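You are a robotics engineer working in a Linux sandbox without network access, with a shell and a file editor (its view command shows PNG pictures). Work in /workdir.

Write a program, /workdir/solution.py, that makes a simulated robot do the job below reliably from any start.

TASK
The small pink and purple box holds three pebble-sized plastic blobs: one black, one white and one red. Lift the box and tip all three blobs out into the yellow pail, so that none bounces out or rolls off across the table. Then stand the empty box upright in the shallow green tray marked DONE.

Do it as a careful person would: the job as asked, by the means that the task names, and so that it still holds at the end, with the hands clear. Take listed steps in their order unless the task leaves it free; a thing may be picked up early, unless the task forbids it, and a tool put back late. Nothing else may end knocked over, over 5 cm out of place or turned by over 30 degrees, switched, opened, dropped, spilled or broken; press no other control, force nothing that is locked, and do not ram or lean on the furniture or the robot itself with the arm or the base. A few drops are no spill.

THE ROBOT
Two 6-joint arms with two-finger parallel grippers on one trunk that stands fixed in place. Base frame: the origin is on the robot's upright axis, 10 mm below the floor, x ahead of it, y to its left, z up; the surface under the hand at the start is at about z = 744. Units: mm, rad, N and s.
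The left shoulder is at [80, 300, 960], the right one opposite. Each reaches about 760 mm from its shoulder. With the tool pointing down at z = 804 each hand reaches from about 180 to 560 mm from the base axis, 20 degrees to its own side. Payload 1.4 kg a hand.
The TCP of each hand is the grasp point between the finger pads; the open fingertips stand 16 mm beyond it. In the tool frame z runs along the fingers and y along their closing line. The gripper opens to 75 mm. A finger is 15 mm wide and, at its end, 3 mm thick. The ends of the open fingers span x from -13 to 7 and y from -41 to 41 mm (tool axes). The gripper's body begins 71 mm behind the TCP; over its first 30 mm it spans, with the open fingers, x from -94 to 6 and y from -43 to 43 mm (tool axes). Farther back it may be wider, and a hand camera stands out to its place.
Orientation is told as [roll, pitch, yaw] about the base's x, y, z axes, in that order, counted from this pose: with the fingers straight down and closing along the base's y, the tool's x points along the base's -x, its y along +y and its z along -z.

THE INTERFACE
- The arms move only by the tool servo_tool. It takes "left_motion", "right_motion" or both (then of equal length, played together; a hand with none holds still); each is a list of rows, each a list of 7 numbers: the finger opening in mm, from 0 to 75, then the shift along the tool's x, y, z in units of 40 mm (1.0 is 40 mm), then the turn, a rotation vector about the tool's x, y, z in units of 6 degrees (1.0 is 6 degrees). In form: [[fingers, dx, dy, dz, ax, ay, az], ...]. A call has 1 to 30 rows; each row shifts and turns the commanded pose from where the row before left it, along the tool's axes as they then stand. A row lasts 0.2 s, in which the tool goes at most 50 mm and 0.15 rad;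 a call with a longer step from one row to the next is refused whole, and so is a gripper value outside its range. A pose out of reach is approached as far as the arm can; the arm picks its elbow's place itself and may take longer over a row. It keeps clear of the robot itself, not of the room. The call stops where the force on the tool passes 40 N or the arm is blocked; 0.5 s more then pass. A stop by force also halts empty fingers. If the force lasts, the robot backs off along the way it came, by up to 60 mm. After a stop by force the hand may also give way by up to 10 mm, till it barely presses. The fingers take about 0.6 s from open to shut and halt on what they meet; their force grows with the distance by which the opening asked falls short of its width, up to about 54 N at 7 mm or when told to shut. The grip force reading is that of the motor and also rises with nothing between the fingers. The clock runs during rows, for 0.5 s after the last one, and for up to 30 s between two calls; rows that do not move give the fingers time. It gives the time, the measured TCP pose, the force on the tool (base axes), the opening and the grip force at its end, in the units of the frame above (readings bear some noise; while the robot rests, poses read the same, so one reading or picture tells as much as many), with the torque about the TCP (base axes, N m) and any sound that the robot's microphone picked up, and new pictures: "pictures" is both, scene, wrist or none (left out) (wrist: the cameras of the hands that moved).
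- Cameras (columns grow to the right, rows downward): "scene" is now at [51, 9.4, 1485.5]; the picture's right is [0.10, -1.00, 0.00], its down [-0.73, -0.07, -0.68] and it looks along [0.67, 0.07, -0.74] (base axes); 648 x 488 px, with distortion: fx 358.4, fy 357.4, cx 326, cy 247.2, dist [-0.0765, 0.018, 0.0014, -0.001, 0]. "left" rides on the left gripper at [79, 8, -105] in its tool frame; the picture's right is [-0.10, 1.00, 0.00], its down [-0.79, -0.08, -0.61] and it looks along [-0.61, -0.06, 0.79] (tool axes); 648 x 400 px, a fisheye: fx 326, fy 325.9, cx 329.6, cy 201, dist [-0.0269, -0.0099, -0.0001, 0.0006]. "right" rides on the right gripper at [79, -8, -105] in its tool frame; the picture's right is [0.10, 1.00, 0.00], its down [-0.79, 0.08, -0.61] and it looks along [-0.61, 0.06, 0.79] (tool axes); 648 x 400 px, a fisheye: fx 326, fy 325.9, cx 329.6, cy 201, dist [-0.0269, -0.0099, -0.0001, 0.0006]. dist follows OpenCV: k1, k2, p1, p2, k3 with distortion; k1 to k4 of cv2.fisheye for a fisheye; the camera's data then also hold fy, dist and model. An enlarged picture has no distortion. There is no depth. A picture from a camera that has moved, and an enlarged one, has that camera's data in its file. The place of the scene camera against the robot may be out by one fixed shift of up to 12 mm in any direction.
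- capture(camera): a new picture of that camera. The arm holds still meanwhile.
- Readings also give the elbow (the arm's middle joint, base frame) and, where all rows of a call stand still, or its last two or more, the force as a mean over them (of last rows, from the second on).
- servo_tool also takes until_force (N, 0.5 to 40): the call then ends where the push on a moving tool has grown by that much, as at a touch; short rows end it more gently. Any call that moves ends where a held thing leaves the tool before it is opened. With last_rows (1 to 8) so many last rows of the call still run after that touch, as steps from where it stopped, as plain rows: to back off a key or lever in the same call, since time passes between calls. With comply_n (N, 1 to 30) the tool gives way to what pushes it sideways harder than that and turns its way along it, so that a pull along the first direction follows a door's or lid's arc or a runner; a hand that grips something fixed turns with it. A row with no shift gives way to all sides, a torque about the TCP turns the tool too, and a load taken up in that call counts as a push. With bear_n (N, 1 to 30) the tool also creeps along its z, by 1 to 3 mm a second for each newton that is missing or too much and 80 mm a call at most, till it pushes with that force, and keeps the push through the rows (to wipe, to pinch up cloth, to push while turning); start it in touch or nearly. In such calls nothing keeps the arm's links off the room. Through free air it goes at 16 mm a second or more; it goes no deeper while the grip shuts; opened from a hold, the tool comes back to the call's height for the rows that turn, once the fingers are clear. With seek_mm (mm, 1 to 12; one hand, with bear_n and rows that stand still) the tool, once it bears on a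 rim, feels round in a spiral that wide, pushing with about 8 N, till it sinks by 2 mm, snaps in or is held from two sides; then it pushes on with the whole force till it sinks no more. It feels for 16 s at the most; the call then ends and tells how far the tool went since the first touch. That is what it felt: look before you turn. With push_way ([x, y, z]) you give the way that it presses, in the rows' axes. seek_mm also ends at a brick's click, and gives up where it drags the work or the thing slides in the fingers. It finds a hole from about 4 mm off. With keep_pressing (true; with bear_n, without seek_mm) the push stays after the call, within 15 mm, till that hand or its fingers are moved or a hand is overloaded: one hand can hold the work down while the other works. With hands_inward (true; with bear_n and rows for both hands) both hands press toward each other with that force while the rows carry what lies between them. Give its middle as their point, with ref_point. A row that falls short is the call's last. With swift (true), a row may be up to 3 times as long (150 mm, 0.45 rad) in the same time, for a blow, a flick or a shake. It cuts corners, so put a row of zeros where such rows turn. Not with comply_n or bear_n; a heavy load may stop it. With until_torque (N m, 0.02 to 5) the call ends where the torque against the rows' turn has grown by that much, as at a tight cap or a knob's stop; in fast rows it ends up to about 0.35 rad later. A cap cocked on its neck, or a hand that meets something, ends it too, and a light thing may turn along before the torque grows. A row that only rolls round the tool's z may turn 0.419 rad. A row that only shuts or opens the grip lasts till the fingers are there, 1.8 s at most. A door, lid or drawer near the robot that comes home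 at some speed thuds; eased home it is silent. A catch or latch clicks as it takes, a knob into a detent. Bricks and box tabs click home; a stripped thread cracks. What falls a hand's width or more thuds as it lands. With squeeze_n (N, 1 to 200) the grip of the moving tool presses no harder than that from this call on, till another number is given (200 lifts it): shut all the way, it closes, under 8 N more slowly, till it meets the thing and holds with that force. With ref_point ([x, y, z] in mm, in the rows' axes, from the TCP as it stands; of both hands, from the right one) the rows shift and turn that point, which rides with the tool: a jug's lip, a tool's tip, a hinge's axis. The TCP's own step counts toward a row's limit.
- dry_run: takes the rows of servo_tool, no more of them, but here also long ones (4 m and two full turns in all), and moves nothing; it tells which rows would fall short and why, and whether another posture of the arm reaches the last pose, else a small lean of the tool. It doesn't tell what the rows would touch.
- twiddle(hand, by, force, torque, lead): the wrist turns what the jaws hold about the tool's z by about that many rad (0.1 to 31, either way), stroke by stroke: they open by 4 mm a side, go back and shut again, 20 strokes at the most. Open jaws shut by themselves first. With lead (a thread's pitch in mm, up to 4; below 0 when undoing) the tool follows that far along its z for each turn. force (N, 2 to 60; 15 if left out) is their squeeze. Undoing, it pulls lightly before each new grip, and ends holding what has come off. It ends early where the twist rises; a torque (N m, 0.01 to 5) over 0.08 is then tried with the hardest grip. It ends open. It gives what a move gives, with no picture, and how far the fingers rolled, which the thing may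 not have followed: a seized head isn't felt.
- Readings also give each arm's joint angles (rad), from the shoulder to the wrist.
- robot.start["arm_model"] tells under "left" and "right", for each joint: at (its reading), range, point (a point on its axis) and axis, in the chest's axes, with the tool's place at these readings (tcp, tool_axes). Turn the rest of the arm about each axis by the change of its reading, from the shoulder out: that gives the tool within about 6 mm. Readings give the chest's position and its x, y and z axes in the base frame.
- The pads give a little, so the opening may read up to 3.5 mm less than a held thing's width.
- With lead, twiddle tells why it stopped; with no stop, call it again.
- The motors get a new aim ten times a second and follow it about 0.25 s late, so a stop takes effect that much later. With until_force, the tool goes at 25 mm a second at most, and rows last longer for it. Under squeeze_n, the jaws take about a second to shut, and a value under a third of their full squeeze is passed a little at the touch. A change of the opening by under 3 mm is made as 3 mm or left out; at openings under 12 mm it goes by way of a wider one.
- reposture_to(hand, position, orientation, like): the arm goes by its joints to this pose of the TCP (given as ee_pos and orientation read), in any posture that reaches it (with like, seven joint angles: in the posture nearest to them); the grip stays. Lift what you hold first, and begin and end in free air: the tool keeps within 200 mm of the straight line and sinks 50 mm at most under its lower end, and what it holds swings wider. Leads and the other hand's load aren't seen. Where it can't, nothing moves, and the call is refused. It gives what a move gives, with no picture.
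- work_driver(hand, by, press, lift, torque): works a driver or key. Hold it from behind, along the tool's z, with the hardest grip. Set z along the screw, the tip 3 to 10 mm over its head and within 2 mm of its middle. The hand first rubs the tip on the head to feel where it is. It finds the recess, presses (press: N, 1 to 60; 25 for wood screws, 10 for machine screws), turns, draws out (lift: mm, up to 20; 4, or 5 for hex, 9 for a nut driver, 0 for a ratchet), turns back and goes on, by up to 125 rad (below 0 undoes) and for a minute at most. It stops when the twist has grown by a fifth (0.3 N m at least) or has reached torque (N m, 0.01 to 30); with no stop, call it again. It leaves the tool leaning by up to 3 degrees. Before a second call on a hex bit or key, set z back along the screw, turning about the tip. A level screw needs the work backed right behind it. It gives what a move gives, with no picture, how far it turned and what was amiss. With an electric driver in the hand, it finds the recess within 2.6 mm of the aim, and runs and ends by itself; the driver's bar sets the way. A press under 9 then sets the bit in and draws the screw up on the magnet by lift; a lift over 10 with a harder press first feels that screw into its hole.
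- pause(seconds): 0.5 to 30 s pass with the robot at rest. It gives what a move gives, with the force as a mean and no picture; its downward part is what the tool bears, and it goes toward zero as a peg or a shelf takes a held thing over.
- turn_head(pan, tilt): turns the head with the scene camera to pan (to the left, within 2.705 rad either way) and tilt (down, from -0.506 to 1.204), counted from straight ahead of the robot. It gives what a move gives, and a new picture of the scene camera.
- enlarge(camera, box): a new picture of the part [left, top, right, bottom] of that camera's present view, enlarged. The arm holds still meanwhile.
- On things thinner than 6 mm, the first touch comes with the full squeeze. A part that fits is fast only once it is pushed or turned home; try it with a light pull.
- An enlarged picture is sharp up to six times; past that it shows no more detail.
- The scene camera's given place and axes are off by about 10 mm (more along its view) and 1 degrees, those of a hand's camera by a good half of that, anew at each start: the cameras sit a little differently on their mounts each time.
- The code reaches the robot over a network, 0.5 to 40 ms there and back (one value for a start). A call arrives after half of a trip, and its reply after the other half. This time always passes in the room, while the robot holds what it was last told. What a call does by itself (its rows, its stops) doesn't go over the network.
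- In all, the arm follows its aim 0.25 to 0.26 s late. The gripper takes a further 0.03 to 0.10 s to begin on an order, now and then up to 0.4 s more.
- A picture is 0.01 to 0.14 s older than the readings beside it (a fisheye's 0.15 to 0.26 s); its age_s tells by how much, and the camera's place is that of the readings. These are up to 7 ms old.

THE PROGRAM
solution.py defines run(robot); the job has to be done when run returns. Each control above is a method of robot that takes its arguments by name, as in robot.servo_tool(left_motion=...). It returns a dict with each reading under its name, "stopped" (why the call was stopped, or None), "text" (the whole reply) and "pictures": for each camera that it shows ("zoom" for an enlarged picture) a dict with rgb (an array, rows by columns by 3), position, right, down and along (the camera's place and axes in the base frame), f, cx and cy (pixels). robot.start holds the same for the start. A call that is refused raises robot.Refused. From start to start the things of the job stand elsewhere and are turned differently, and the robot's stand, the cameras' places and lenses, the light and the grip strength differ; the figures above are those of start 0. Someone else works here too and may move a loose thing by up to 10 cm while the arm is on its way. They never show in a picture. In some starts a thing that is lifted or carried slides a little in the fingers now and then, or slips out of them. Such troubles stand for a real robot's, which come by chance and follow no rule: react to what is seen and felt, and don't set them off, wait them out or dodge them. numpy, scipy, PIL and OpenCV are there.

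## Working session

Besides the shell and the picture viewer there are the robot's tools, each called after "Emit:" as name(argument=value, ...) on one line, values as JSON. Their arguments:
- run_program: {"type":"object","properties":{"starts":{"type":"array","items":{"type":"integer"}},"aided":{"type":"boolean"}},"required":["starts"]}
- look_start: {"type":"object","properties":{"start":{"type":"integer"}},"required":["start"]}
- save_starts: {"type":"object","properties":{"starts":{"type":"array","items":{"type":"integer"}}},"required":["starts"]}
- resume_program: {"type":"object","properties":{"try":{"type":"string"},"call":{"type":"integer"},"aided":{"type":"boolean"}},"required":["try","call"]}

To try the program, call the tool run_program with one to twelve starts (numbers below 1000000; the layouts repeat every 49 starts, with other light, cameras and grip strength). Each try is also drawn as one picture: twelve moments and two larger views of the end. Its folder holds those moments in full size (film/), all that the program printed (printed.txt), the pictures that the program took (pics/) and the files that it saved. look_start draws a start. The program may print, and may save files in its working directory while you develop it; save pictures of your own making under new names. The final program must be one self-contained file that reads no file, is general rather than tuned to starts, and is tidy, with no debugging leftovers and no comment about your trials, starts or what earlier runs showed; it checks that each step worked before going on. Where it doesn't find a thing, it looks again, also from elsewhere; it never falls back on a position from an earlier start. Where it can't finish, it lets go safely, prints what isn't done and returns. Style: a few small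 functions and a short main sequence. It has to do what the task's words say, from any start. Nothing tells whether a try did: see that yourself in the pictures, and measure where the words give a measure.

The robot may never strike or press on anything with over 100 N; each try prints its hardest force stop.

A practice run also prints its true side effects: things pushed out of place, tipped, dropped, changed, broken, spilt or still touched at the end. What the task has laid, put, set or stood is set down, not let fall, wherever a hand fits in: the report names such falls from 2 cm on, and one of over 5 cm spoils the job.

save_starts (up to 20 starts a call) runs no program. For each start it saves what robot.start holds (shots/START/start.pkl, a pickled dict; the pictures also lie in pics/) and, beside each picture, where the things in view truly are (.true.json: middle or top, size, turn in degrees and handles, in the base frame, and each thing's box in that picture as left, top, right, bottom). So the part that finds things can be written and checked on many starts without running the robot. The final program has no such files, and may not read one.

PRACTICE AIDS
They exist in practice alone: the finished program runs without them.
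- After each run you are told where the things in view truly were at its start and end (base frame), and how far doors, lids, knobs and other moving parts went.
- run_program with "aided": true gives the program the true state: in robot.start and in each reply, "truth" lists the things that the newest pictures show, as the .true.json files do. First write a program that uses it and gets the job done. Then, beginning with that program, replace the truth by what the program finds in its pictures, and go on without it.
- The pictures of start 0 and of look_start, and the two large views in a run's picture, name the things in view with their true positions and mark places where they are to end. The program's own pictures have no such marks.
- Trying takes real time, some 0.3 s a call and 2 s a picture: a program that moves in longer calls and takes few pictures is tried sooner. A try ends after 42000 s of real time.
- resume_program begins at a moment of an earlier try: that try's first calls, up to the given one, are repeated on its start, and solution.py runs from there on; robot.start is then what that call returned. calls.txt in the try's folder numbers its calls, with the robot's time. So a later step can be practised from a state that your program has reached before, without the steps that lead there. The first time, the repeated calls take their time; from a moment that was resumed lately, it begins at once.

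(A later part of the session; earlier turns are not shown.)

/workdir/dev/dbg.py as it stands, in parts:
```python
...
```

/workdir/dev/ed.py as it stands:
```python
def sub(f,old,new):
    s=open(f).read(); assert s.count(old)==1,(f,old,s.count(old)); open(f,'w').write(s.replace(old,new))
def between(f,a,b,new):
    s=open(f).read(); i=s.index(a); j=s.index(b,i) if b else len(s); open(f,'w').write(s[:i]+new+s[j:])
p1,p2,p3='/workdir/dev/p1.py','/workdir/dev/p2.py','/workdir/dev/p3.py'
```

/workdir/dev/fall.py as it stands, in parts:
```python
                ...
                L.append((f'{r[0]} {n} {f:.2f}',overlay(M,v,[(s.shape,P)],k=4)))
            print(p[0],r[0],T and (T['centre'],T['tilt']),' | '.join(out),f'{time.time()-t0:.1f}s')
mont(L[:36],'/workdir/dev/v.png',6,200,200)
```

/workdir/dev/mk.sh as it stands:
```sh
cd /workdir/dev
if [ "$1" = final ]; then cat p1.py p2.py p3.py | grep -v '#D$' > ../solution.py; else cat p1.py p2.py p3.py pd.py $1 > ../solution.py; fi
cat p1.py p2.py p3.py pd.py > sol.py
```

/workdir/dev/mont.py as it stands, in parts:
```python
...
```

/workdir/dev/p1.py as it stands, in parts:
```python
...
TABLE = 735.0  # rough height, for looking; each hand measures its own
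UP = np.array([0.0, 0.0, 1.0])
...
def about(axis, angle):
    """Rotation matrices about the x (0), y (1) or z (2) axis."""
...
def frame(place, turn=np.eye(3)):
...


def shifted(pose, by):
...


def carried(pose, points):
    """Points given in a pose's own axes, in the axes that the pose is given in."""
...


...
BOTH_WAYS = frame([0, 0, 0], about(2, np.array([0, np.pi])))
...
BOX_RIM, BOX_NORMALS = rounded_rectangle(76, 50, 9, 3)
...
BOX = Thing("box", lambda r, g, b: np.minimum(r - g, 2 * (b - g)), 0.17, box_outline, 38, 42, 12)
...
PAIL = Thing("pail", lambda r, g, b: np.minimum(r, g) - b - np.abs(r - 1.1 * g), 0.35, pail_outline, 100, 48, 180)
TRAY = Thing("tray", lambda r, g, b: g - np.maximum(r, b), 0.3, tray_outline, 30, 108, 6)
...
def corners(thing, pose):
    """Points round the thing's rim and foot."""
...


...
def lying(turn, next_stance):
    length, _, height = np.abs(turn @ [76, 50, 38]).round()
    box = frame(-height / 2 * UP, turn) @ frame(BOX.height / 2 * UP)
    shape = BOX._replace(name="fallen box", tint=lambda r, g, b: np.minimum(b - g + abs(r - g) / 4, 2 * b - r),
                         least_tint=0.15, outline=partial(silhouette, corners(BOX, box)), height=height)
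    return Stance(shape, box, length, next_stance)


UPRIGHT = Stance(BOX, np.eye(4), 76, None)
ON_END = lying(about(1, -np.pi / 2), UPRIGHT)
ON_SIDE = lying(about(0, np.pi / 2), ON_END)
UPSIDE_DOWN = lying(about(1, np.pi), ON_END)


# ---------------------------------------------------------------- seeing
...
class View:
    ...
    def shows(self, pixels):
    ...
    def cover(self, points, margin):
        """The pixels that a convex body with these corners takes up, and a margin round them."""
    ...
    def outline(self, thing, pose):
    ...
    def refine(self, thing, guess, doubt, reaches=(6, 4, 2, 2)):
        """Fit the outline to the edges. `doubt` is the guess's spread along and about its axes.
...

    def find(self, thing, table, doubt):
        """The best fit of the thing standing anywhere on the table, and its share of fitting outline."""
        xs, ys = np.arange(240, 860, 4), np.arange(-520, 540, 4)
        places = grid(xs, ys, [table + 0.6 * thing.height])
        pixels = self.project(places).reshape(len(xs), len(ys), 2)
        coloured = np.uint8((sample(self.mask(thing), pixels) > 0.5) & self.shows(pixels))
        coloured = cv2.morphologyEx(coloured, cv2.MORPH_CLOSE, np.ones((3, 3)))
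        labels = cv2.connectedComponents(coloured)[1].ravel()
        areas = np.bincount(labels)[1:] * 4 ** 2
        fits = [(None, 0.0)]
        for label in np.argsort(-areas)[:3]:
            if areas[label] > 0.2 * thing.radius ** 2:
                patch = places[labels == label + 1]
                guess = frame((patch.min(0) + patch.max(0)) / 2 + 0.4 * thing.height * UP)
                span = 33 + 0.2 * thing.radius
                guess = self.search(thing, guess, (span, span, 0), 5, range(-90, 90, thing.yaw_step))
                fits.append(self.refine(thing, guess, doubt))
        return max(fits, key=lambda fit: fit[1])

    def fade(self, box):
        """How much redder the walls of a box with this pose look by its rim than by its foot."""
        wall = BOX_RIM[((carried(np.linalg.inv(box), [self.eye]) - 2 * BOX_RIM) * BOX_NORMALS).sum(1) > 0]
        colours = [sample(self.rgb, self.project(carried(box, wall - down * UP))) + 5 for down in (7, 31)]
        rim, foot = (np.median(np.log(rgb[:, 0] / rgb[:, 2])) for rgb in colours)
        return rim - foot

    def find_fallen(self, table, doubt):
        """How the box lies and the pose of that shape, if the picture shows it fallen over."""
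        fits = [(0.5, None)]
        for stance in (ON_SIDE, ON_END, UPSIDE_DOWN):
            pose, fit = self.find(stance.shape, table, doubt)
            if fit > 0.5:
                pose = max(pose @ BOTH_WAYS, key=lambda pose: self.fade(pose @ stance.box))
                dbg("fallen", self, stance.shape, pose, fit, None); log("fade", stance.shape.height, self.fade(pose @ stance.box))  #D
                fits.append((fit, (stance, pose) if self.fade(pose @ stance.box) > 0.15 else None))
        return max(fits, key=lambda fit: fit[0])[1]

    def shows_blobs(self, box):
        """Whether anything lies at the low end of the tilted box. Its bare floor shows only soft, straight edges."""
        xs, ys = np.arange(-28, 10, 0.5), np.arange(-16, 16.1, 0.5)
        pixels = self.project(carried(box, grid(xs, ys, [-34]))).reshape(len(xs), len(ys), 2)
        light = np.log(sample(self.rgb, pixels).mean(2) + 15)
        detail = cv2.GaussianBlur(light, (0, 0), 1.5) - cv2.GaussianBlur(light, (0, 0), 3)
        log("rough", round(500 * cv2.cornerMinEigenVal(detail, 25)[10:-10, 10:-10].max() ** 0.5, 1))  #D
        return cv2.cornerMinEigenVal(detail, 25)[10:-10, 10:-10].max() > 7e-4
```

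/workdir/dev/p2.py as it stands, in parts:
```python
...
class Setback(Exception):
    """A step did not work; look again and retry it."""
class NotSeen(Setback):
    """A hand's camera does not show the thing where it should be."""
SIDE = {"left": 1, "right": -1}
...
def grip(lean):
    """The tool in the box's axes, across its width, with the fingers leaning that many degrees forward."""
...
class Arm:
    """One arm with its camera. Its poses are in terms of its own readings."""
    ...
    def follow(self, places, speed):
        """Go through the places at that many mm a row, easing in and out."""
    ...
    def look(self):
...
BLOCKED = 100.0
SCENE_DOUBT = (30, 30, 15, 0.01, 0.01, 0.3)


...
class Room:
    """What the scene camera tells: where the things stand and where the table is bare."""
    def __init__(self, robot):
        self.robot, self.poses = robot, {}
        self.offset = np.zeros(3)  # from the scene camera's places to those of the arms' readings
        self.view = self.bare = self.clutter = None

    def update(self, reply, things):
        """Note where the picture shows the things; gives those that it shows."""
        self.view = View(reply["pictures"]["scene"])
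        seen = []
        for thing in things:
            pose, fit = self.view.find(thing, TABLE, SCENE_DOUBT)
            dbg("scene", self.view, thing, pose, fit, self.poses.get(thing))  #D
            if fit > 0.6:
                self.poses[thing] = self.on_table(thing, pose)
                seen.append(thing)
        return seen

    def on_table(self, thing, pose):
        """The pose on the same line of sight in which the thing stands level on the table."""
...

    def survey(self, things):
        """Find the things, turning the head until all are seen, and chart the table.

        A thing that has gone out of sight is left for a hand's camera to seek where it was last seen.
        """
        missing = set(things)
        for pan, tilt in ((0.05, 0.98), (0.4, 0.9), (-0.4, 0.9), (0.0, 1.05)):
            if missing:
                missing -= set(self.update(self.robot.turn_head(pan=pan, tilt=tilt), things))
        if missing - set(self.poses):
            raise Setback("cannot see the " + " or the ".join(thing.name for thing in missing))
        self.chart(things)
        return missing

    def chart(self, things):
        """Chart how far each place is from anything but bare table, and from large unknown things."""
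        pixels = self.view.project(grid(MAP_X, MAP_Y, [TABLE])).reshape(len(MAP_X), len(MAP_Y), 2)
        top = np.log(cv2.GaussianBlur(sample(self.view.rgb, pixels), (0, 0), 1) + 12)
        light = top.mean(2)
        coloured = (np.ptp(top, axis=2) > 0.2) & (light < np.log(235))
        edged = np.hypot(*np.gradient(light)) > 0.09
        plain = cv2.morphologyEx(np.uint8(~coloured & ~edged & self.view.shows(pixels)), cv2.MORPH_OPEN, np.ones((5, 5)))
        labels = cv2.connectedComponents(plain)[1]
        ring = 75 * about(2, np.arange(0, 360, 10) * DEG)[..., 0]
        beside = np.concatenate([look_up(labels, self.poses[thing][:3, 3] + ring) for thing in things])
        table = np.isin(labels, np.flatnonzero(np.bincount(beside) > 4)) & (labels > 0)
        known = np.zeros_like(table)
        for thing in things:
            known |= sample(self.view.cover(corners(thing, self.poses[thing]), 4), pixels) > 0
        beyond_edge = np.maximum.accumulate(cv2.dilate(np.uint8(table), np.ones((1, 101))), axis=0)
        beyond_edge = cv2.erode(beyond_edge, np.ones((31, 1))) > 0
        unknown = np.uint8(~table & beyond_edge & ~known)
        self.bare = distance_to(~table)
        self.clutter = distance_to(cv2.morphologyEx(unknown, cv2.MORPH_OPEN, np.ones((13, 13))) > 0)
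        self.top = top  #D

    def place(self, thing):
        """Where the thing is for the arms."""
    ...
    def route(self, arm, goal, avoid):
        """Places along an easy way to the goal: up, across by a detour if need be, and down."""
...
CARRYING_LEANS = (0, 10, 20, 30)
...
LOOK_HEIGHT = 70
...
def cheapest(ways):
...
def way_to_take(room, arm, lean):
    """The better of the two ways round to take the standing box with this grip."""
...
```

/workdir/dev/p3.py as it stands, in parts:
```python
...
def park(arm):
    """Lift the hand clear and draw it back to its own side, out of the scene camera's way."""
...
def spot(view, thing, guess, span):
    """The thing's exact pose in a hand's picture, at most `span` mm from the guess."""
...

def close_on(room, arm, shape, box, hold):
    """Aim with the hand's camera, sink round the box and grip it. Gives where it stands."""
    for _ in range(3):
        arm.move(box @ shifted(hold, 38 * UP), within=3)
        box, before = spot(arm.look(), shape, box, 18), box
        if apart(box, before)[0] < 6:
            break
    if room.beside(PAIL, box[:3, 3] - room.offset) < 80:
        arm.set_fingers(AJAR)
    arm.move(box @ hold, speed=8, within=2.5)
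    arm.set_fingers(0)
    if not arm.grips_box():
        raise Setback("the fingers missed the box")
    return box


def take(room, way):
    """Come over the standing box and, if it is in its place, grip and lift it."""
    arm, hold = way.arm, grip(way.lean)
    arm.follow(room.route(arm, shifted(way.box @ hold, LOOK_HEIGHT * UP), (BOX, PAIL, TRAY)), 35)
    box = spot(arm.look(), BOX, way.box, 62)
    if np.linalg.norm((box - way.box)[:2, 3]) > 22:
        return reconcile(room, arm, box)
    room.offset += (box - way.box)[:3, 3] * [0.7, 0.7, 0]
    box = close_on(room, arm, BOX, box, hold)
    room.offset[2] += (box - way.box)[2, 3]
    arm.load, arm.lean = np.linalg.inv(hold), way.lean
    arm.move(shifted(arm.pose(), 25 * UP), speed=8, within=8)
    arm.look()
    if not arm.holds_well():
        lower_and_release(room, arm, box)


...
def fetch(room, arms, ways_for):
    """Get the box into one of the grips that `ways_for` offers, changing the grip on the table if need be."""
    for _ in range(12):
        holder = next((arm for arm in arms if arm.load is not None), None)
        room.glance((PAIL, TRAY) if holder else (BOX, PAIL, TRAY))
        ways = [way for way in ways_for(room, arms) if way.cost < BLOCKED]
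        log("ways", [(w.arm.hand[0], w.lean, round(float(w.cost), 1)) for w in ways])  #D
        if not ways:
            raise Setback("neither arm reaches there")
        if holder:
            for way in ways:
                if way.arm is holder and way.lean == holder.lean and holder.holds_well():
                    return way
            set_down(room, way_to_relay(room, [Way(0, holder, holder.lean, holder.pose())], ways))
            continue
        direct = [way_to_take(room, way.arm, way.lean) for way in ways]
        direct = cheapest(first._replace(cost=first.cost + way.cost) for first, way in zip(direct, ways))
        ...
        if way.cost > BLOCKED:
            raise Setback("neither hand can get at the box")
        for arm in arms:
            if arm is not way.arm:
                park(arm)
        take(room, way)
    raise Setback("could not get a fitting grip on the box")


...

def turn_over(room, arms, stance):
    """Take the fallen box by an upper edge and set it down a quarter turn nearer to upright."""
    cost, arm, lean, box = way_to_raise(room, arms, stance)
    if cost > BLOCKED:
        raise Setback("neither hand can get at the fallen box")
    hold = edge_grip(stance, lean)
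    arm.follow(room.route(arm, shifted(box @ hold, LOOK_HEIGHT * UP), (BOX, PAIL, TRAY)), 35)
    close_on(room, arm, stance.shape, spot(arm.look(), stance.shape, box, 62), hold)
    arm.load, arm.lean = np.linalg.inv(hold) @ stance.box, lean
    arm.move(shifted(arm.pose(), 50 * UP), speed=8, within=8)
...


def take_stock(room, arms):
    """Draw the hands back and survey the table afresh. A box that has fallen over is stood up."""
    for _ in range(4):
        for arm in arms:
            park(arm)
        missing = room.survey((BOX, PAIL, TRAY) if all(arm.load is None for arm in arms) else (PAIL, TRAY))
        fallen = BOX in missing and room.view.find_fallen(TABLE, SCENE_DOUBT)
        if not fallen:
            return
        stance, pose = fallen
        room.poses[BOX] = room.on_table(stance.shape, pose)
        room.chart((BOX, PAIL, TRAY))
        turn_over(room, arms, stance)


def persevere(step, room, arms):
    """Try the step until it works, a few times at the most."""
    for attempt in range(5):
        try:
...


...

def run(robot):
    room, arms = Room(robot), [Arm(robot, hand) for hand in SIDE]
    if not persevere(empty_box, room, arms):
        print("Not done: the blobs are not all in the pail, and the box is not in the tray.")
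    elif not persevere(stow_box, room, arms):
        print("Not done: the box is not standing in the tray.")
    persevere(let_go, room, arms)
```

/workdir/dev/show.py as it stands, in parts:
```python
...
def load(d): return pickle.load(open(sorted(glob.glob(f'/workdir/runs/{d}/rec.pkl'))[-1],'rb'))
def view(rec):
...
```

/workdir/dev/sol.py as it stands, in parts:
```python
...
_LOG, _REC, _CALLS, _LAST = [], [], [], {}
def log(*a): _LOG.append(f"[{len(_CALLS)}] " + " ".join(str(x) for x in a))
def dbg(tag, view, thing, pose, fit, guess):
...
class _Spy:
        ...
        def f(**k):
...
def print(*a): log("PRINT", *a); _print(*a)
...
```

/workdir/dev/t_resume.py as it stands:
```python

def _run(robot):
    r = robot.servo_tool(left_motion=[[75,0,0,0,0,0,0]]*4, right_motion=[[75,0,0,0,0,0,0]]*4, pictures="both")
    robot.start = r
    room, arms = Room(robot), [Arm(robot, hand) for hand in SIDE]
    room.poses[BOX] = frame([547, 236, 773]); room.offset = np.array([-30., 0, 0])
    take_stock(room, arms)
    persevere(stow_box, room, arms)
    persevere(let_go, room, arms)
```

```bash
cd /workdir/dev && cat > e4.py <<'EOF'
from ed import *
sub(p3,'np.linalg.inv(hold) @ stance.box, lean','np.linalg.inv(box @ hold) @ room.place(BOX) @ stance.box, lean')
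sub(p3,'    if cost > BLOCKED:\n        raise Setback("neither hand can get at the fallen','    if cost > BLOCKED / 2:\n        raise Setback("neither hand can get at the fallen')
EOF
python e4.py; sh mk.sh t_resume.py; cat > fall2.py <<'EOF'
import sys,glob; sys.path.insert(0,'/workdir/dev')
import numpy as np, sol as M
from show import load, view
n=0
for p in sys.argv[1:]:
  for d in sorted(glob.glob(f'/workdir/runs/{p}*')):
    d=d.split('/')[-1]; R,C=load(d)
    for r in R:
        if r[1]=='scene' and r[2]=='box' and C[r[0]-1][0]=='turn_head':
            T={t['name']:t for t in C[r[0]-1][2].get('truth',[])}.get('small printed box')
            if T and T['tilt']<5:
                n+=1; M._LOG.clear(); f=view(r).find_fallen(M.TABLE,M.SCENE_DOUBT)
                if f or r[4]<.75: print(d,r[0],f'rim {r[4]:.2f}',f and f[0].shape.height,[l.split()[-1][:8] for l in M._LOG])
print(n)
EOF
python fall2.py 011 012 013 014
```

```text
012_start12 105 rim 0.95 50.0 ['fit=0.92', '0.380467', 'fit=0.88', '-0.46365']
012_start13 101 rim 0.74 50.0 ['fit=0.63', '0.599761']
012_start14 116 rim 0.32 50.0 ['fit=0.91', '0.282545', 'fit=0.53', '0.231404', 'fit=0.69', '-0.27577']
012_start14 117 rim 0.94 50.0 ['fit=0.91', '0.332521', 'fit=0.66', '-0.36416']
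012_start17 102 rim 0.67 None []
012_start7 105 rim 0.91 50.0 ['fit=0.67', '0.304852', 'fit=0.55', '-0.34652']
012_start8 20 rim 0.92 50.0 ['fit=0.87', '0.200742', 'fit=0.84', '-0.22260']
013_start20 81 rim 0.95 50.0 ['fit=0.94', '0.229135', 'fit=0.94', '-0.19808']
013_start20 104 rim 0.15 None ['fit=0.77', '0.024278', 'fit=0.89', '0.110367', 'fit=0.54', '-0.28567']
013_start20 105 rim 0.29 None ['fit=0.62', '0.057828', 'fit=0.82', '0.099040', 'fit=0.64', '-0.14956']
013_start20 106 rim 0.32 76.0 ['fit=0.69', '0.016039', 'fit=0.92', '0.168870', 'fit=0.55', '-0.31680']
013_start20 107 rim 0.20 None ['fit=0.80', '0.050166', 'fit=0.78', '0.034475', 'fit=0.61', '-0.29098']
013_start20 108 rim 0.20 None ['fit=0.80', '0.001156', 'fit=0.90', '0.103058', 'fit=0.62', '-0.21149']
013_start20 109 rim 0.34 None ['fit=0.77', '0.004649', 'fit=0.83', '0.075754', 'fit=0.59', '-0.43275']
013_start20 110 rim 0.26 None ['fit=0.78', '0.049109', 'fit=0.84', '0.142464', 'fit=0.59', '-0.23596']
013_start20 111 rim 0.30 None ['fit=0.79', '0.076687', 'fit=0.80', '0.121301', 'fit=0.57', '-0.44644']
013_start20 112 rim 0.29 None ['fit=0.78', '0.049561', 'fit=0.91', '0.111600']
013_start20 113 rim 0.26 None ['fit=0.71', '0.028442', 'fit=0.81', '0.028814', 'fit=0.67', '-0.20004']
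013_start20 114 rim 0.28 76.0 ['fit=0.79', '0.020174', 'fit=0.89', '0.156458', 'fit=0.58', '-0.21029']
013_start20 115 rim 0.24 None ['fit=0.69', '0.048129', 'fit=0.78', '0.063930']
013_start20 116 rim 0.20 None ['fit=0.77', '-0.00820', 'fit=0.91', '0.060227', 'fit=0.57', '-0.28444']
013_start20 117 rim 0.26 None ['fit=0.76', '0.012129', 'fit=0.82', '0.057992', 'fit=0.59', '-0.12654']
013_start20 118 rim 0.37 76.0 ['fit=0.77', '0.011083', 'fit=0.88', '0.188552', 'fit=0.55', '-0.40048']
013_start20 119 rim 0.28 None ['fit=0.79', '0.052443', 'fit=0.79', '0.104568']
013_start23 127 rim 0.50 None ['fit=0.62', '-0.00852', 'fit=0.79', '0.010471']
013_start23 128 rim 0.46 None ['fit=0.56', '0.009909', 'fit=0.80', '0.078298', 'fit=0.58', '-0.47084']
013_start23 129 rim 0.43 None ['fit=0.77', '0.012331', 'fit=0.94', '0.052104']
013_start23 130 rim 0.32 None ['fit=0.70', '0.041968', 'fit=0.69', '0.005364']
013_start23 131 rim 0.38 None ['fit=0.71', '-0.00915', 'fit=0.77', '0.004126']
013_start23 132 rim 0.45 None ['fit=0.59', '0.005666', 'fit=0.81', '0.094536']
013_start23 133 rim 0.24 None ['fit=0.77', '0.059169', 'fit=0.93', '0.105061']
013_start23 134 rim 0.32 None ['fit=0.71', '-0.00244', 'fit=0.68', '0.012024']
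013_start23 135 rim 0.36 None ['fit=0.67', '0.016590', 'fit=0.81', '8.520484']
013_start23 136 rim 0.47 None ['fit=0.75', '0.081144', 'fit=0.62', '-0.47361']
013_start23 137 rim 0.29 None ['fit=0.72', '0.050512', 'fit=0.93', '0.061748']
013_start23 138 rim 0.39 None ['fit=0.67', '0.013716', 'fit=0.80', '0.015621']
013_start24 99 rim 0.72 None ['fit=0.59', '0.082901', 'fit=0.81', '0.079336', 'fit=0.93', '-0.42811']
013_start31 154 rim 0.67 None ['fit=0.61', '0.033821', 'fit=0.96', '0.023721', 'fit=0.63', '-0.40595']
014_start21 99 rim 0.25 None ['fit=0.73', '0.067992', 'fit=0.74', '0.247597', 'fit=0.83', '-0.26313']
014_start40 90 rim 0.93 50.0 ['fit=0.76', '0.241774', 'fit=0.75', '-0.21609']
014_start45 98 rim 0.18 None ['fit=0.62', '0.011919', 'fit=0.71', '0.184550', 'fit=0.96', '-0.04139']
014_start45 99 rim 0.30 None ['fit=0.71', '0.027148', 'fit=0.64', '0.210807', 'fit=0.97', '-0.08494']
014_start45 100 rim 0.25 None ['fit=0.71', '0.008128', 'fit=0.65', '0.108084', 'fit=0.91', '-0.09593']
014_start45 101 rim 0.29 None ['fit=0.70', '0.028342', 'fit=0.74', '0.168394', 'fit=0.90', '-0.03825']
014_start46 77 rim 0.89 50.0 ['fit=0.70', '0.218143', 'fit=0.63', '-0.16527']
101
```

```bash
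cd /workdir/dev && cat > fall3.py <<'EOF'
import sys,glob,time; sys.path.insert(0,'/workdir/dev')
import numpy as np, sol as M
from show import load, view
for p in sys.argv[1:]:
  for d in sorted(glob.glob(f'/workdir/runs/{p}*')):
    d=d.split('/')[-1]; R,C=load(d); R=[r for r in R if r[1] in('box','fallen box') and r[4]>.5]
    for r in (R if R[0][1]!='box' else [R[0],R[-1]]):
        h=38 if r[1]=='box' else int(r[2][-2:]); v=view(r); table=r[3][2,3]-h+8; D=(30,30,10,.03,.03,.3); t0=time.time()
        out=[f'rim {v.find(M.BOX,table,D)[1]:.2f}']
        for n,s in (('side',M.ON_SIDE),('end',M.ON_END),('flat',M.UPSIDE_DOWN)):
            P,f=v.find(s.shape,table,D)
            out.append(f'{n} {f:.2f} {max(v.fade(p@s.box) for p in P@M.BOTH_WAYS):+.2f}' if P is not None else n+' -')
        print(d,r[0],r[2],' | '.join(out),f'{time.time()-t0:.1f}s')
EOF
python fall3.py 015 016 014
```

```text
015_start18 7 fallen box50 rim 0.30 | side 0.85 +0.50 | end 0.32 +0.59 | flat 0.34 -0.07 1.1s
015_start18 10 fallen box50 rim 0.27 | side 0.90 +0.61 | end 0.54 +0.59 | flat 0.46 -0.03 1.0s
016_start18 7 fallen box50 rim 0.26 | side 0.86 +0.49 | end 0.32 +0.59 | flat 0.35 -0.03 1.0s
016_start18 10 fallen box50 rim 0.28 | side 0.83 +0.61 | end 0.54 +0.59 | flat 0.55 -0.04 1.0sTraceback (most recent call last):
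  File "/workdir/dev/fall3.py", line 12, in <module>
    out.append(f'{n} {f:.2f} {max(v.fade(p@s.box) for p in P@M.BOTH_WAYS):+.2f}' if P is not None else n+' -')
                              ~~~^^^^^^^^^^^^^^^^^^^^^^^^^^^^^^^^^^^^^^^^
  File "/workdir/dev/fall3.py", line 12, in <genexpr>
    out.append(f'{n} {f:.2f} {max(v.fade(p@s.box) for p in P@M.BOTH_WAYS):+.2f}' if P is not None else n+' -')
                                  ~~~~~~^^^^^^^^^
  File "/workdir/dev/sol.py", line 356, in fade
    colours = [sample(self.rgb, self.project(carried(box, wall - down * UP))) + 5 for down in (7, 31)]
               ~~~~~~^^^^^^^^^^^^^^^^^^^^^^^^^^^^^^^^^^^^^^^^^^^^^^^^^^^^^^^^
  File "/workdir/dev/sol.py", line 204, in sample
    flat = np.asarray(pixels, np.float32).reshape(-1, pixels.shape[-2], 2)
ValueError: cannot reshape array of size 0 into shape (0,2)
```

```bash
cd /workdir/dev && cat > e5.py <<'EOF'
from ed import *
sub(p1,'''        wall = BOX_RIM[((carried(np.linalg.inv(box), [self.eye]) - 2 * BOX_RIM) * BOX_NORMALS).sum(1) > 0]
''','''        facing = ((carried(np.linalg.inv(box), [self.eye]) - BOX_RIM) * BOX_NORMALS).sum(1)
        wall = BOX_RIM[facing >= np.percentile(facing, 70)]
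''')
EOF
python e5.py; sh mk.sh t_resume.py; python fall3.py 016 014
```

```text
016_start18 7 fallen box50 rim 0.26 | side 0.86 +0.49 | end 0.32 +0.59 | flat 0.35 +0.05 1.0s
016_start18 10 fallen box50 rim 0.28 | side 0.83 +0.45 | end 0.54 +0.59 | flat 0.55 -0.01 1.0s
016_start18 28 fallen box76 rim 0.50 | side 0.46 +0.04 | end 0.83 +0.54 | flat 0.56 +0.17 1.0s
016_start18 30 fallen box76 rim 0.22 | side 0.60 +0.03 | end 0.85 +0.52 | flat 0.58 -0.59 0.9s
016_start18 32 fallen box76 rim 0.25 | side 0.61 +0.06 | end 0.85 +0.49 | flat 0.54 -0.64 1.0s
016_start18 50 fallen box76 rim 0.54 | side 0.40 +0.35 | end 0.90 +0.04 | flat 0.47 -0.73 1.0s
016_start18 52 fallen box76 rim 0.47 | side 0.56 +0.27 | end 0.64 +0.08 | flat 0.30 -0.09 1.0s
014_start18 6 box rim 1.00 | side 0.90 +0.26 | end 0.75 +0.28 | flat 1.00 -0.05 0.9s
014_start18 32 box rim 1.00 | side 0.56 +0.17 | end 0.70 +0.41 | flat 0.97 +0.07 0.6s
014_start21 6 box rim 1.00 | side 0.54 +0.04 | end 0.32 +0.21 | flat 0.86 -0.43 0.9s
014_start21 122 box rim 1.00 | side 0.40 +0.02 | end 0.44 +0.24 | flat 0.80 -0.64 0.6s
014_start24 6 box rim 1.00 | side 0.87 -0.03 | end 0.40 +0.01 | flat 1.00 +0.01 0.6s
014_start24 114 box rim 1.00 | side 0.56 +0.03 | end 0.57 +0.01 | flat 0.84 -0.21 0.7s
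014_start26 6 box rim 0.99 | side 0.56 +0.03 | end 0.43 +0.00 | flat 0.87 -0.31 0.9s
014_start26 94 box rim 1.00 | side 0.52 +0.10 | end 0.41 +0.03 | flat 0.68 -0.56 0.9s
014_start32 6 box rim 0.97 | side 0.90 +0.20 | end 0.40 +0.07 | flat 1.00 +0.02 0.9s
014_start32 104 box rim 1.00 | side 0.68 +0.07 | end 0.47 +0.02 | flat 0.63 -0.40 0.8s
014_start37 6 box rim 1.00 | side 0.82 +0.06 | end 0.38 +0.03 | flat 1.00 -0.25 0.9s
014_start37 99 box rim 0.99 | side 0.50 +0.15 | end 0.54 +0.09 | flat 0.60 -0.05 0.8s
014_start38 6 box rim 1.00 | side 0.53 +0.05 | end 0.37 +0.33 | flat 0.92 -0.40 0.9s
014_start38 92 box rim 0.99 | side 0.74 +0.18 | end 0.24 +0.20 | flat 0.79 -0.58 0.9s
014_start40 8 box rim 0.97 | side 0.87 +0.02 | end 0.65 +0.03 | flat 1.00 -0.04 1.0s
014_start40 114 box rim 1.00 | side 0.73 +0.26 | end 0.43 +0.00 | flat 0.64 -0.46 1.0s
014_start45 7 box rim 0.68 | side 0.55 +0.06 | end 0.54 +0.10 | flat 0.70 -0.34 0.9s
014_start45 138 box rim 1.00 | side 0.55 -0.01 | end 0.59 +0.03 | flat 0.81 -0.27 0.8s
014_start46 6 box rim 0.97 | side 0.57 +0.06 | end 0.47 +0.18 | flat 0.77 -0.51 0.9s
014_start46 128 box rim 1.00 | side 0.83 +0.08 | end 0.29 +0.07 | flat 0.86 -0.25 0.8s
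```

```bash
cd /workdir/dev && cat > e6.py <<'EOF'
from ed import *
between(p1,'    def find_fallen(','    def shows_blobs','''    def find_fallen(self, table, tilt):
        """The stance whose shape best fits something of the box's colours, with its pose and fit."""
        return max(((stance, *self.find(stance.shape, table, tilt)) for stance in FALLEN), key=lambda fit: fit[2])

''')
sub(p1,'''    def find(self, thing, table, doubt):
        """The best fit of the thing standing anywhere on the table, and its share of fitting outline."""
''','''    def find(self, thing, table, tilt):
        """The best pose and fit of the thing standing anywhere on the table, which may seem tilted by so many rad."""
''')
sub(p1,'self.refine(thing, guess, doubt))','self.refine(thing, guess, (30, 30, 15, tilt, tilt, 0.3)))')
sub(p1,'''ON_SIDE = lying(about(0, np.pi / 2), ON_END)
UPSIDE_DOWN = lying(about(1, np.pi), ON_END)
''','''ON_SIDE = lying(about(0, np.pi / 2), ON_END)
UPSIDE_DOWN = lying(about(1, np.pi), ON_END)
FALLEN = (ON_END, ON_SIDE, UPSIDE_DOWN)
''')
sub(p2,'SCENE_DOUBT = (30, 30, 15, 0.01, 0.01, 0.3)\n','')
sub(p2,'self.view.find(thing, TABLE, SCENE_DOUBT)','self.view.find(thing, TABLE, 0.01)')
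between(p2,'    def survey(self','    def chart(self','''    def survey(self, things):
        """Find the things, turning the head until all are seen, and chart the table. Gives those that are not seen.

        These are left for a hand's camera to seek: where they were last seen, or where the box's colours show.
        """
        missing = set(things)
        for pan, tilt in ((0.05, 0.98), (0.4, 0.9), (-0.4, 0.9), (0.0, 1.05)):
            if missing:
                missing -= set(self.update(self.robot.turn_head(pan=pan, tilt=tilt), things))
        if BOX in missing:
            _, pose, fit = self.view.find_fallen(TABLE, 0.01)
            dbg("guess", self.view, _.shape, pose, fit, None)  #D
            if fit > 0.55:
                self.poses[BOX] = self.on_table(BOX, pose)
        if missing - set(self.poses):
            raise Setback("cannot see the " + " or the ".join(thing.name for thing in missing))
        self.chart(things)
        return missing

''')
between(p3,'def take_stock(','def persevere','''def take_stock(room, arms):
    """Draw the hands back and survey the table afresh. A box that has fallen over is stood up."""
    for _ in range(4):
        for arm in arms:
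            park(arm)
        if BOX not in room.survey((BOX, PAIL, TRAY) if all(arm.load is None for arm in arms) else (PAIL, TRAY)):
            return
        stance = examine(room, arms)
        if stance is UPRIGHT:
            return
        turn_over(room, arms, stance)


''')
sub(p3,'def turn_over(room','''def examine(room, arms):
    """Look at the box from near by, note where it is and tell how it rests."""
    way = cheapest(way_to_take(room, arm, lean) for arm in arms for lean in CARRYING_LEANS)
    view = come_over(room, arms, way.arm, shifted(way.box @ grip(way.lean), 30 * UP))
    stance, pose, fit = UPRIGHT, *view.find(BOX, TABLE + room.offset[2], 0.03)
    dbg("examine", view, BOX, pose, fit, None)  #D
    if fit < 0.65:
        stance, pose, fit = view.find_fallen(TABLE + room.offset[2], 0.03)
        dbg("examine", view, stance.shape, pose, fit, None)  #D
        fades = [view.fade(box) for box in pose @ BOTH_WAYS @ stance.box] if fit > 0.5 else [0]
        log("fades", stance.shape.height, fades)  #D
        if max(fades) < 0.2:
            raise NotSeen("cannot make out the box")
        pose, room.toppled = pose @ BOTH_WAYS[np.argmax(fades)], True
    room.offset[2] = pose[2, 3] - stance.shape.height - TABLE
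    room.poses[BOX] = shifted(pose, -room.offset)
    return stance


def turn_over(room''')
sub(p3,'''    arm.follow(room.route(arm, shifted(box @ hold, LOOK_HEIGHT * UP), (BOX, PAIL, TRAY)), 35)
    close_on(room, arm, stance.shape, spot(arm.look(), stance.shape, box, 62), hold)
''','''    close_on(room, arm, stance.shape, spot(come_over(room, arms, arm, box @ hold), stance.shape, box, 62), hold)
''')
sub(p3,'''    arm.follow(room.route(arm, shifted(way.box @ hold, LOOK_HEIGHT * UP), (BOX, PAIL, TRAY)), 35)
    box = spot(arm.look(), BOX, way.box, 62)
''','''    box = spot(come_over(room, arms, arm, way.box @ hold), BOX, way.box, 62)
''')
sub(p3,'def take(room, way):','def take(room, arms, way):')
sub(p3,'''        for arm in arms:
            if arm is not way.arm:
                park(arm)
        take(room, way)''','''        take(room, arms, way)''')
sub(p3,'def close_on(room','''def come_over(room, arms, arm, tool):
    """Bring that arm's empty hand above the tool pose, with the other out of its way. Gives what its camera shows."""
    for other in arms:
        if other is not arm:
            park(other)
    arm.follow(room.route(arm, shifted(tool, LOOK_HEIGHT * UP), (BOX, PAIL, TRAY)), 35)
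    return arm.look()


def close_on(room''')
sub(p2,'        self.view = self.bare = self.clutter = None\n','        self.view = self.bare = self.clutter = None\n        self.toppled = False  # whether the box has been found fallen over\n')
between(p3,'def run(robot):',None,'''def run(robot):
    room, arms = Room(robot), [Arm(robot, hand) for hand in SIDE]
    emptied = persevere(empty_box, room, arms)
    if room.toppled:
        print("Not sure: the box fell over before it was seen empty, so blobs may lie outside the pail.")
    if not emptied:
        print("Not done: the blobs are not all in the pail, and the box is not in the tray.")
    elif not persevere(stow_box, room, arms):
        print("Not done: the box is not standing in the tray.")
    persevere(let_go, room, arms)
''')
EOF
python e6.py; cat > t_resume.py <<'EOF'

def _run(robot):
    r = robot.servo_tool(left_motion=[[75,0,0,0,0,0,0]]*4, right_motion=[[75,0,0,0,0,0,0]]*4, pictures="both")
    robot.start = r
    room, arms = Room(robot), [Arm(robot, hand) for hand in SIDE]
    room.offset = np.array([-40., -10, 0])
    # first turn it upside down
    g = globals(); leave = way_to_leave; state = []
    def wrong(room, arm, stance):
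        if stance is UPRIGHT and not state:
            state.append(1); arm.load = arm.load @ frame([0, 0, -38], about(0, np.pi)); stance = UPSIDE_DOWN
        return leave(room, arm, stance)
    ex = examine
    def flipped(room, arms):
        s = ex(room, arms)
        if not state: room.poses[BOX] = room.poses[BOX] @ BOTH_WAYS[1]
        return s
    g["way_to_leave"], g["examine"] = wrong, flipped
    persevere(stow_box, room, arms)
    persevere(let_go, room, arms)
EOF
sh mk.sh t_resume.py; cat > fall4.py <<'EOF'
import sys,glob,pickle,json; sys.path.insert(0,'/workdir/dev')
import numpy as np, sol as M, cv2
from show import load, view
out=[]
for p in sys.argv[1:]:
  for d in sorted(glob.glob(f'/workdir/runs/{p}*')):
    d=d.split('/')[-1]; R,C=load(d); r=[r for r in R if r[1]=='scene' and r[2]=='box'][0]; v=view(r)
    m=v.cover(M.corners(M.BOX,r[3]),6)>0; v.rgb[m]=170
    s,P,f=v.find_fallen(M.TABLE,.01); out.append(round(float(f),2))
print(out)
EOF
python fall4.py 011 012 013 014
```

```text
[0.38, 0.48, 0.41, 0.4, 0.43, 0.41, 0.4, 0.39, 0.41, 0.41, 0.4, 0.41, 0.4, 0.38, 0.4, 0.4, 0.4, 0.37, 0.44, 0.4, 0.43, 0.41, 0.4, 0.38, 0.42, 0.4, 0.41, 0.39, 0.4, 0.38]
```

Emit:
resume_program(try="014_start18", call=68, aided=true)

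```text
start 18: the program ran to its end; ended at 447 s after 157 calls; force stops 0; side effects: none; picture: runs/017_start18/film.png
truly, at the start (base frame, mm): small printed box middle [450.0, 345.0, 761.0], turned 2.0 degrees; small pail middle [607.0, 114.0, 793.0], turned -22.0 degrees; purge blob middle [450.0, 345.0, 753.0], turned -88.0 degrees; purge blob middle [473.0, 346.0, 753.0], turned -88.0 degrees; purge blob middle [429.0, 344.0, 753.0], turned -88.0 degrees; print tray middle [468.0, -148.0, 757.0], turned 49.0 degrees; open printer console cover middle [463.0, 484.0, 829.0], turned to -0.0 degrees (shut 0.0, open 150.0); flexi lizard middle [614.0, -266.0, 751.0], turned -88.0 degrees; green flexi lizard first link middle [613.0, -237.0, 748.0], turned to 0.0 degrees (shut 0.0, open 28.0); doll shoe middle [599.0, 434.0, 778.0], turned -88.0 degrees; green flexi lizard second link middle [612.0, -216.0, 748.0], turned to -0.0 degrees (shut 0.0, open 28.0); green flexi lizard third link middle [611.0, -195.0, 747.0], turned to -0.0 degrees (shut 0.0, open 28.0); green flexi lizard fourth link middle [610.0, -174.0, 747.0], turned to 0.0 degrees (shut 0.0, open 28.0); green flexi lizard fifth link middle [610.0, -153.0, 746.0], turned to -0.0 degrees (shut 0.0, open 28.0); printed tray middle [629.0, 438.0, 773.0], turned -82.0 degrees; print tray middle [640.0, -418.0, 757.0], turned -88.0 degrees
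truly, at the end (base frame, mm): small printed box middle [466.0, -145.0, 765.0], turned 49.0 degrees; small pail middle [607.0, 115.0, 793.0], turned -22.0 degrees; print tray middle [468.0, -148.0, 757.0], turned 49.0 degrees; open printer console cover middle [463.0, 484.0, 829.0], turned to -0.0 degrees (shut 0.0, open 150.0); open printer start button middle [486.0, 458.0, 814.0], slid to -0.0 (shut 0.0, open 3.0); open printer stop button middle [486.0, 458.0, 787.0], slid to -0.0 (shut 0.0, open 3.0); doll shoe middle [599.0, 434.0, 778.0], turned -88.0 degrees; open printer print head middle [618.0, 562.0, 973.0], slid to 148.0 (shut 0.0, open 150.0); printed tray middle [629.0, 438.0, 773.0], turned -82.0 degrees; build plate middle [523.0, 701.0, 841.0], turned -84.0 degrees; open printer bed middle [530.0, 702.0, 827.0], slid to -0.0 (shut 0.0, open 160.0); flexi lizard middle [614.0, -266.0, 751.0], turned -88.0 degrees; print tray middle [640.0, -418.0, 757.0], turned -88.0 degrees; doll shoe middle [659.0, 443.0, 778.0], turned -88.0 degrees; green flexi lizard first link middle [613.0, -237.0, 748.0], turned to 0.0 degrees (shut 0.0, open 28.0)
truly, parts that move: open printer console cover turns from 0 (shut) to 150 (open) degrees: -0 at the start, -0 to -0 on the way, -0 at the end; green flexi lizard first link turns from 0 (shut) to 28 (open) degrees: 0 at the start, 0 to 0 on the way, 0 at the end; green flexi lizard second link turns from 0 (shut) to 28 (open) degrees: -0 at the start, -0 to -0 on the way, -0 at the end; green flexi lizard third link turns from 0 (shut) to 28 (open) degrees: -0 at the start, -0 to -0 on the way, -0 at the end; green flexi lizard fourth link turns from 0 (shut) to 28 (open) degrees: 0 at the start, 0 to 0 on the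 way, 0 at the end; green flexi lizard fifth link turns from 0 (shut) to 28 (open) degrees: -0 at the start, -0 to -0 on the way, -0 at the end; open printer print head slides from 0 (shut) to 150 (open) mm: 148 at the start, 148 to 148 on the way, 148 at the end; open printer bed slides from 0 (shut) to 160 (open) mm: -0 at the start, -0 to -0 on the way, -0 at the end
Setback: the box slipped out of the fingers
```

```bash
cd /workdir && cut -c1-150 runs/017_start18/log.txt | grep -v -E 'mount|scene|route|load' | head -70
```

```text
[5] guess fallen box [481.1  74.1 779.4] fit=0.70 
[7] examine box [439.   67.4 772.7] fit=0.29 
[7] examine fallen box [442.   70.6 787.8] fit=0.95 
[7] fades 50.0 [np.float32(-0.5631137), np.float32(0.56408304)]
[7] turns [('l', 50, 0.0), ('l', 15, 6.0), ('r', 50, 0.0), ('r', -40, 0.0), ('r', 15, 8.9), ('r', -5, 6.6)]
[9] fallen box fallen box [444.2  68.9 786.3] fit=0.87 d=[ 2.2 -1.7 -1.6] r=[ 1.2 -2.1  0.8]
[11] fallen box fallen box [445.5  66.1 785.9] fit=0.88 d=[ 1.3 -2.8 -0.3] r=[0.5 0.2 0.4]
[16] leave 0.08280419565946635
[21] touch [2.  0.5 3.4] [-2.9, 2.0, 0.5]
[29] guess fallen box [507.3 197.1 806.1] fit=0.95 
[31] examine box [ 591.1 -514.1  780.6] fit=0.55 
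[31] examine fallen box [465.2 189.  810.2] fit=0.80 
[31] fades 76.0 [np.float32(-0.54575163), np.float32(0.522813)]
[31] turns [('l', 50, 0.0), ('l', 15, 6.0)]
[33] fallen box fallen box [470.2 187.5 811.3] fit=0.71 d=[ 5.  -1.5  1. ] r=[ 0.4  2.8 -3.3]
[35] fallen box fallen box [471.9 186.9 811.9] fit=0.71 d=[ 1.7 -0.7  0.6] r=[-0.2  0.2 -0.9]
[40] STOPPED stopped in row 9 (left hand): the held thing left the tool; the commanded pose is now the measured one
[40] PRINT Setback: the box slipped out of the fingers
[46] guess fallen box [520.3 193.2 806.8] fit=0.86 
[48] examine box [ 594.2 -513.2  767.1] fit=0.46 
[48] examine fallen box [478.  184.4 810. ] fit=0.80 
[48] fades 76.0 [np.float32(-0.5231699), np.float32(0.51158655)]
[48] turns [('l', 50, 0.0), ('l', 15, 6.0)]
[50] fallen box fallen box [480.  187.5 801.4] fit=0.71 d=[ 1.9  3.1 -8.7] r=[-0.9 -0.7  4.8]
[53] fallen box fallen box [480.9 179.5 810.4] fit=0.74 d=[ 0.9 -8.   9. ] r=[  0.9   4.9 -18. ]
[58] fallen box fallen box [485.1 181.5 812.2] fit=0.90 d=[4.2 2.  1.9] r=[ 0.8 -2.2 11.1]
[62] leave 0.5471297541908814
[68] touch [-0.2  0.1  4.5] [-1.0, 1.6, -1.0]
[76] guess fallen box [462.4  76.5 772.4] fit=0.80 
[78] examine box [ 650.4 -200.7  772.2] fit=0.19 
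[78] examine fallen box [419.8  74.4 774.5] fit=0.87 
[78] fades 38.0 [np.float32(0.53097236), np.float32(0.44080296)]
[78] turns [('l', 50, 0.0), ('l', -40, 0.5), ('l', 15, 6.0), ('l', -5, 6.1), ('l', -5, 7.4), ('r', 50, 0.0), ('r', 15, 6.0)]
[80] fallen box fallen box [411.7  23.1 772.9] fit=0.91 d=[ -8.1 -51.3  -1.6] r=[3.5 1.1 4.6]
[83] fallen box fallen box [414.9  20.5 777.9] fit=0.56 d=[ 3.2 -2.6  5.1] r=[ 0.5  1.2 -3.5]
[85] fallen box fallen box [423.6  27.8 777.2] fit=0.62 d=[ 8.6  7.3 -0.8] r=[ 0.1 -0.5 -0.1]
[88] fallen box fallen box [425.3  30.  776.1] fit=0.60 d=[ 1.7  2.2 -1. ] r=[ 0.5 -0.7  0.4]
[91] leave 0.20340533998387378
[96] touch [-3.6 -4.7 -5.7] [4.6, 1.1, -3.7]
[104] guess fallen box [414.5 164.2 812.6] fit=1.00 
[106] examine box [359.8 152.9 786.5] fit=0.36 
[106] examine fallen box [372.8 156.6 814.4] fit=0.94 
[106] fades 76.0 [np.float32(0.62341464), np.float32(-0.6245051)]
[106] turns [('l', -40, 0.0), ('l', 15, 6.0), ('l', -5, 6.0), ('r', 50, 0.0)]
[109] fallen box fallen box [379.2 157.2 815. ] fit=0.73 d=[6.4 0.5 0.7] r=[0.1 0.4 1.5]
[113] fallen box fallen box [382.6 158.4 813.9] fit=0.76 d=[ 3.4  1.3 -1.2] r=[-0.3  0.5 -0.1]
[117] leave 0.08960712500000002
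[123] touch [ 4.7 -0.8  6.4] [0.1, 0.3, -1.7]
[129] ways [('r', 0, 0.2), ('r', 10, 0.0), ('r', 20, 0.2), ('r', 30, 0.4)]
[129] take right 10 0.1 direct 0.1 relay 1.6
[131] box box [393.1  32.3 778.7] fit=1.00 d=[0.9 6.1 2.3] r=[ 1.7  4.2 -3.8]
[136] box box [396.4  30.1 779.3] fit=1.00 d=[ 3.3 -2.1  0.6] r=[ 0.4 -0.2 -0.5]
[145] ways [('r', 0, 0.2), ('r', 10, 0.0), ('r', 20, 0.2), ('r', 30, 0.4)]
[147] tray tray [ 466.7 -148.3  768.7] fit=0.96 d=[ 0.7 12.4 -2.5] r=[ 3.4  3.6 -0.5]
[149] tray tray [ 463.4 -147.8  769.5] fit=1.00 d=[-3.4  0.6  0.7] r=[-0.2  0.2 -0. ]
[152] touch [1.3 1.6 2.4] [-2.3, -1.9, 0.7]
[156] box box [ 461.6 -143.5  780.7] fit=1.00 d=[-3.8  3.3 -2.2] r=[ 0.3  0.3 -0.3]
[156] final [ 1.8  5.2 10.8] 0.6174048189628764
```

```bash
cd /workdir/dev; python show.py 6,210,200 1 017_start18:fallen:33,50,53,80,83,88,109,113 017_start18:examine:78,106
```

```text
(no output)
```

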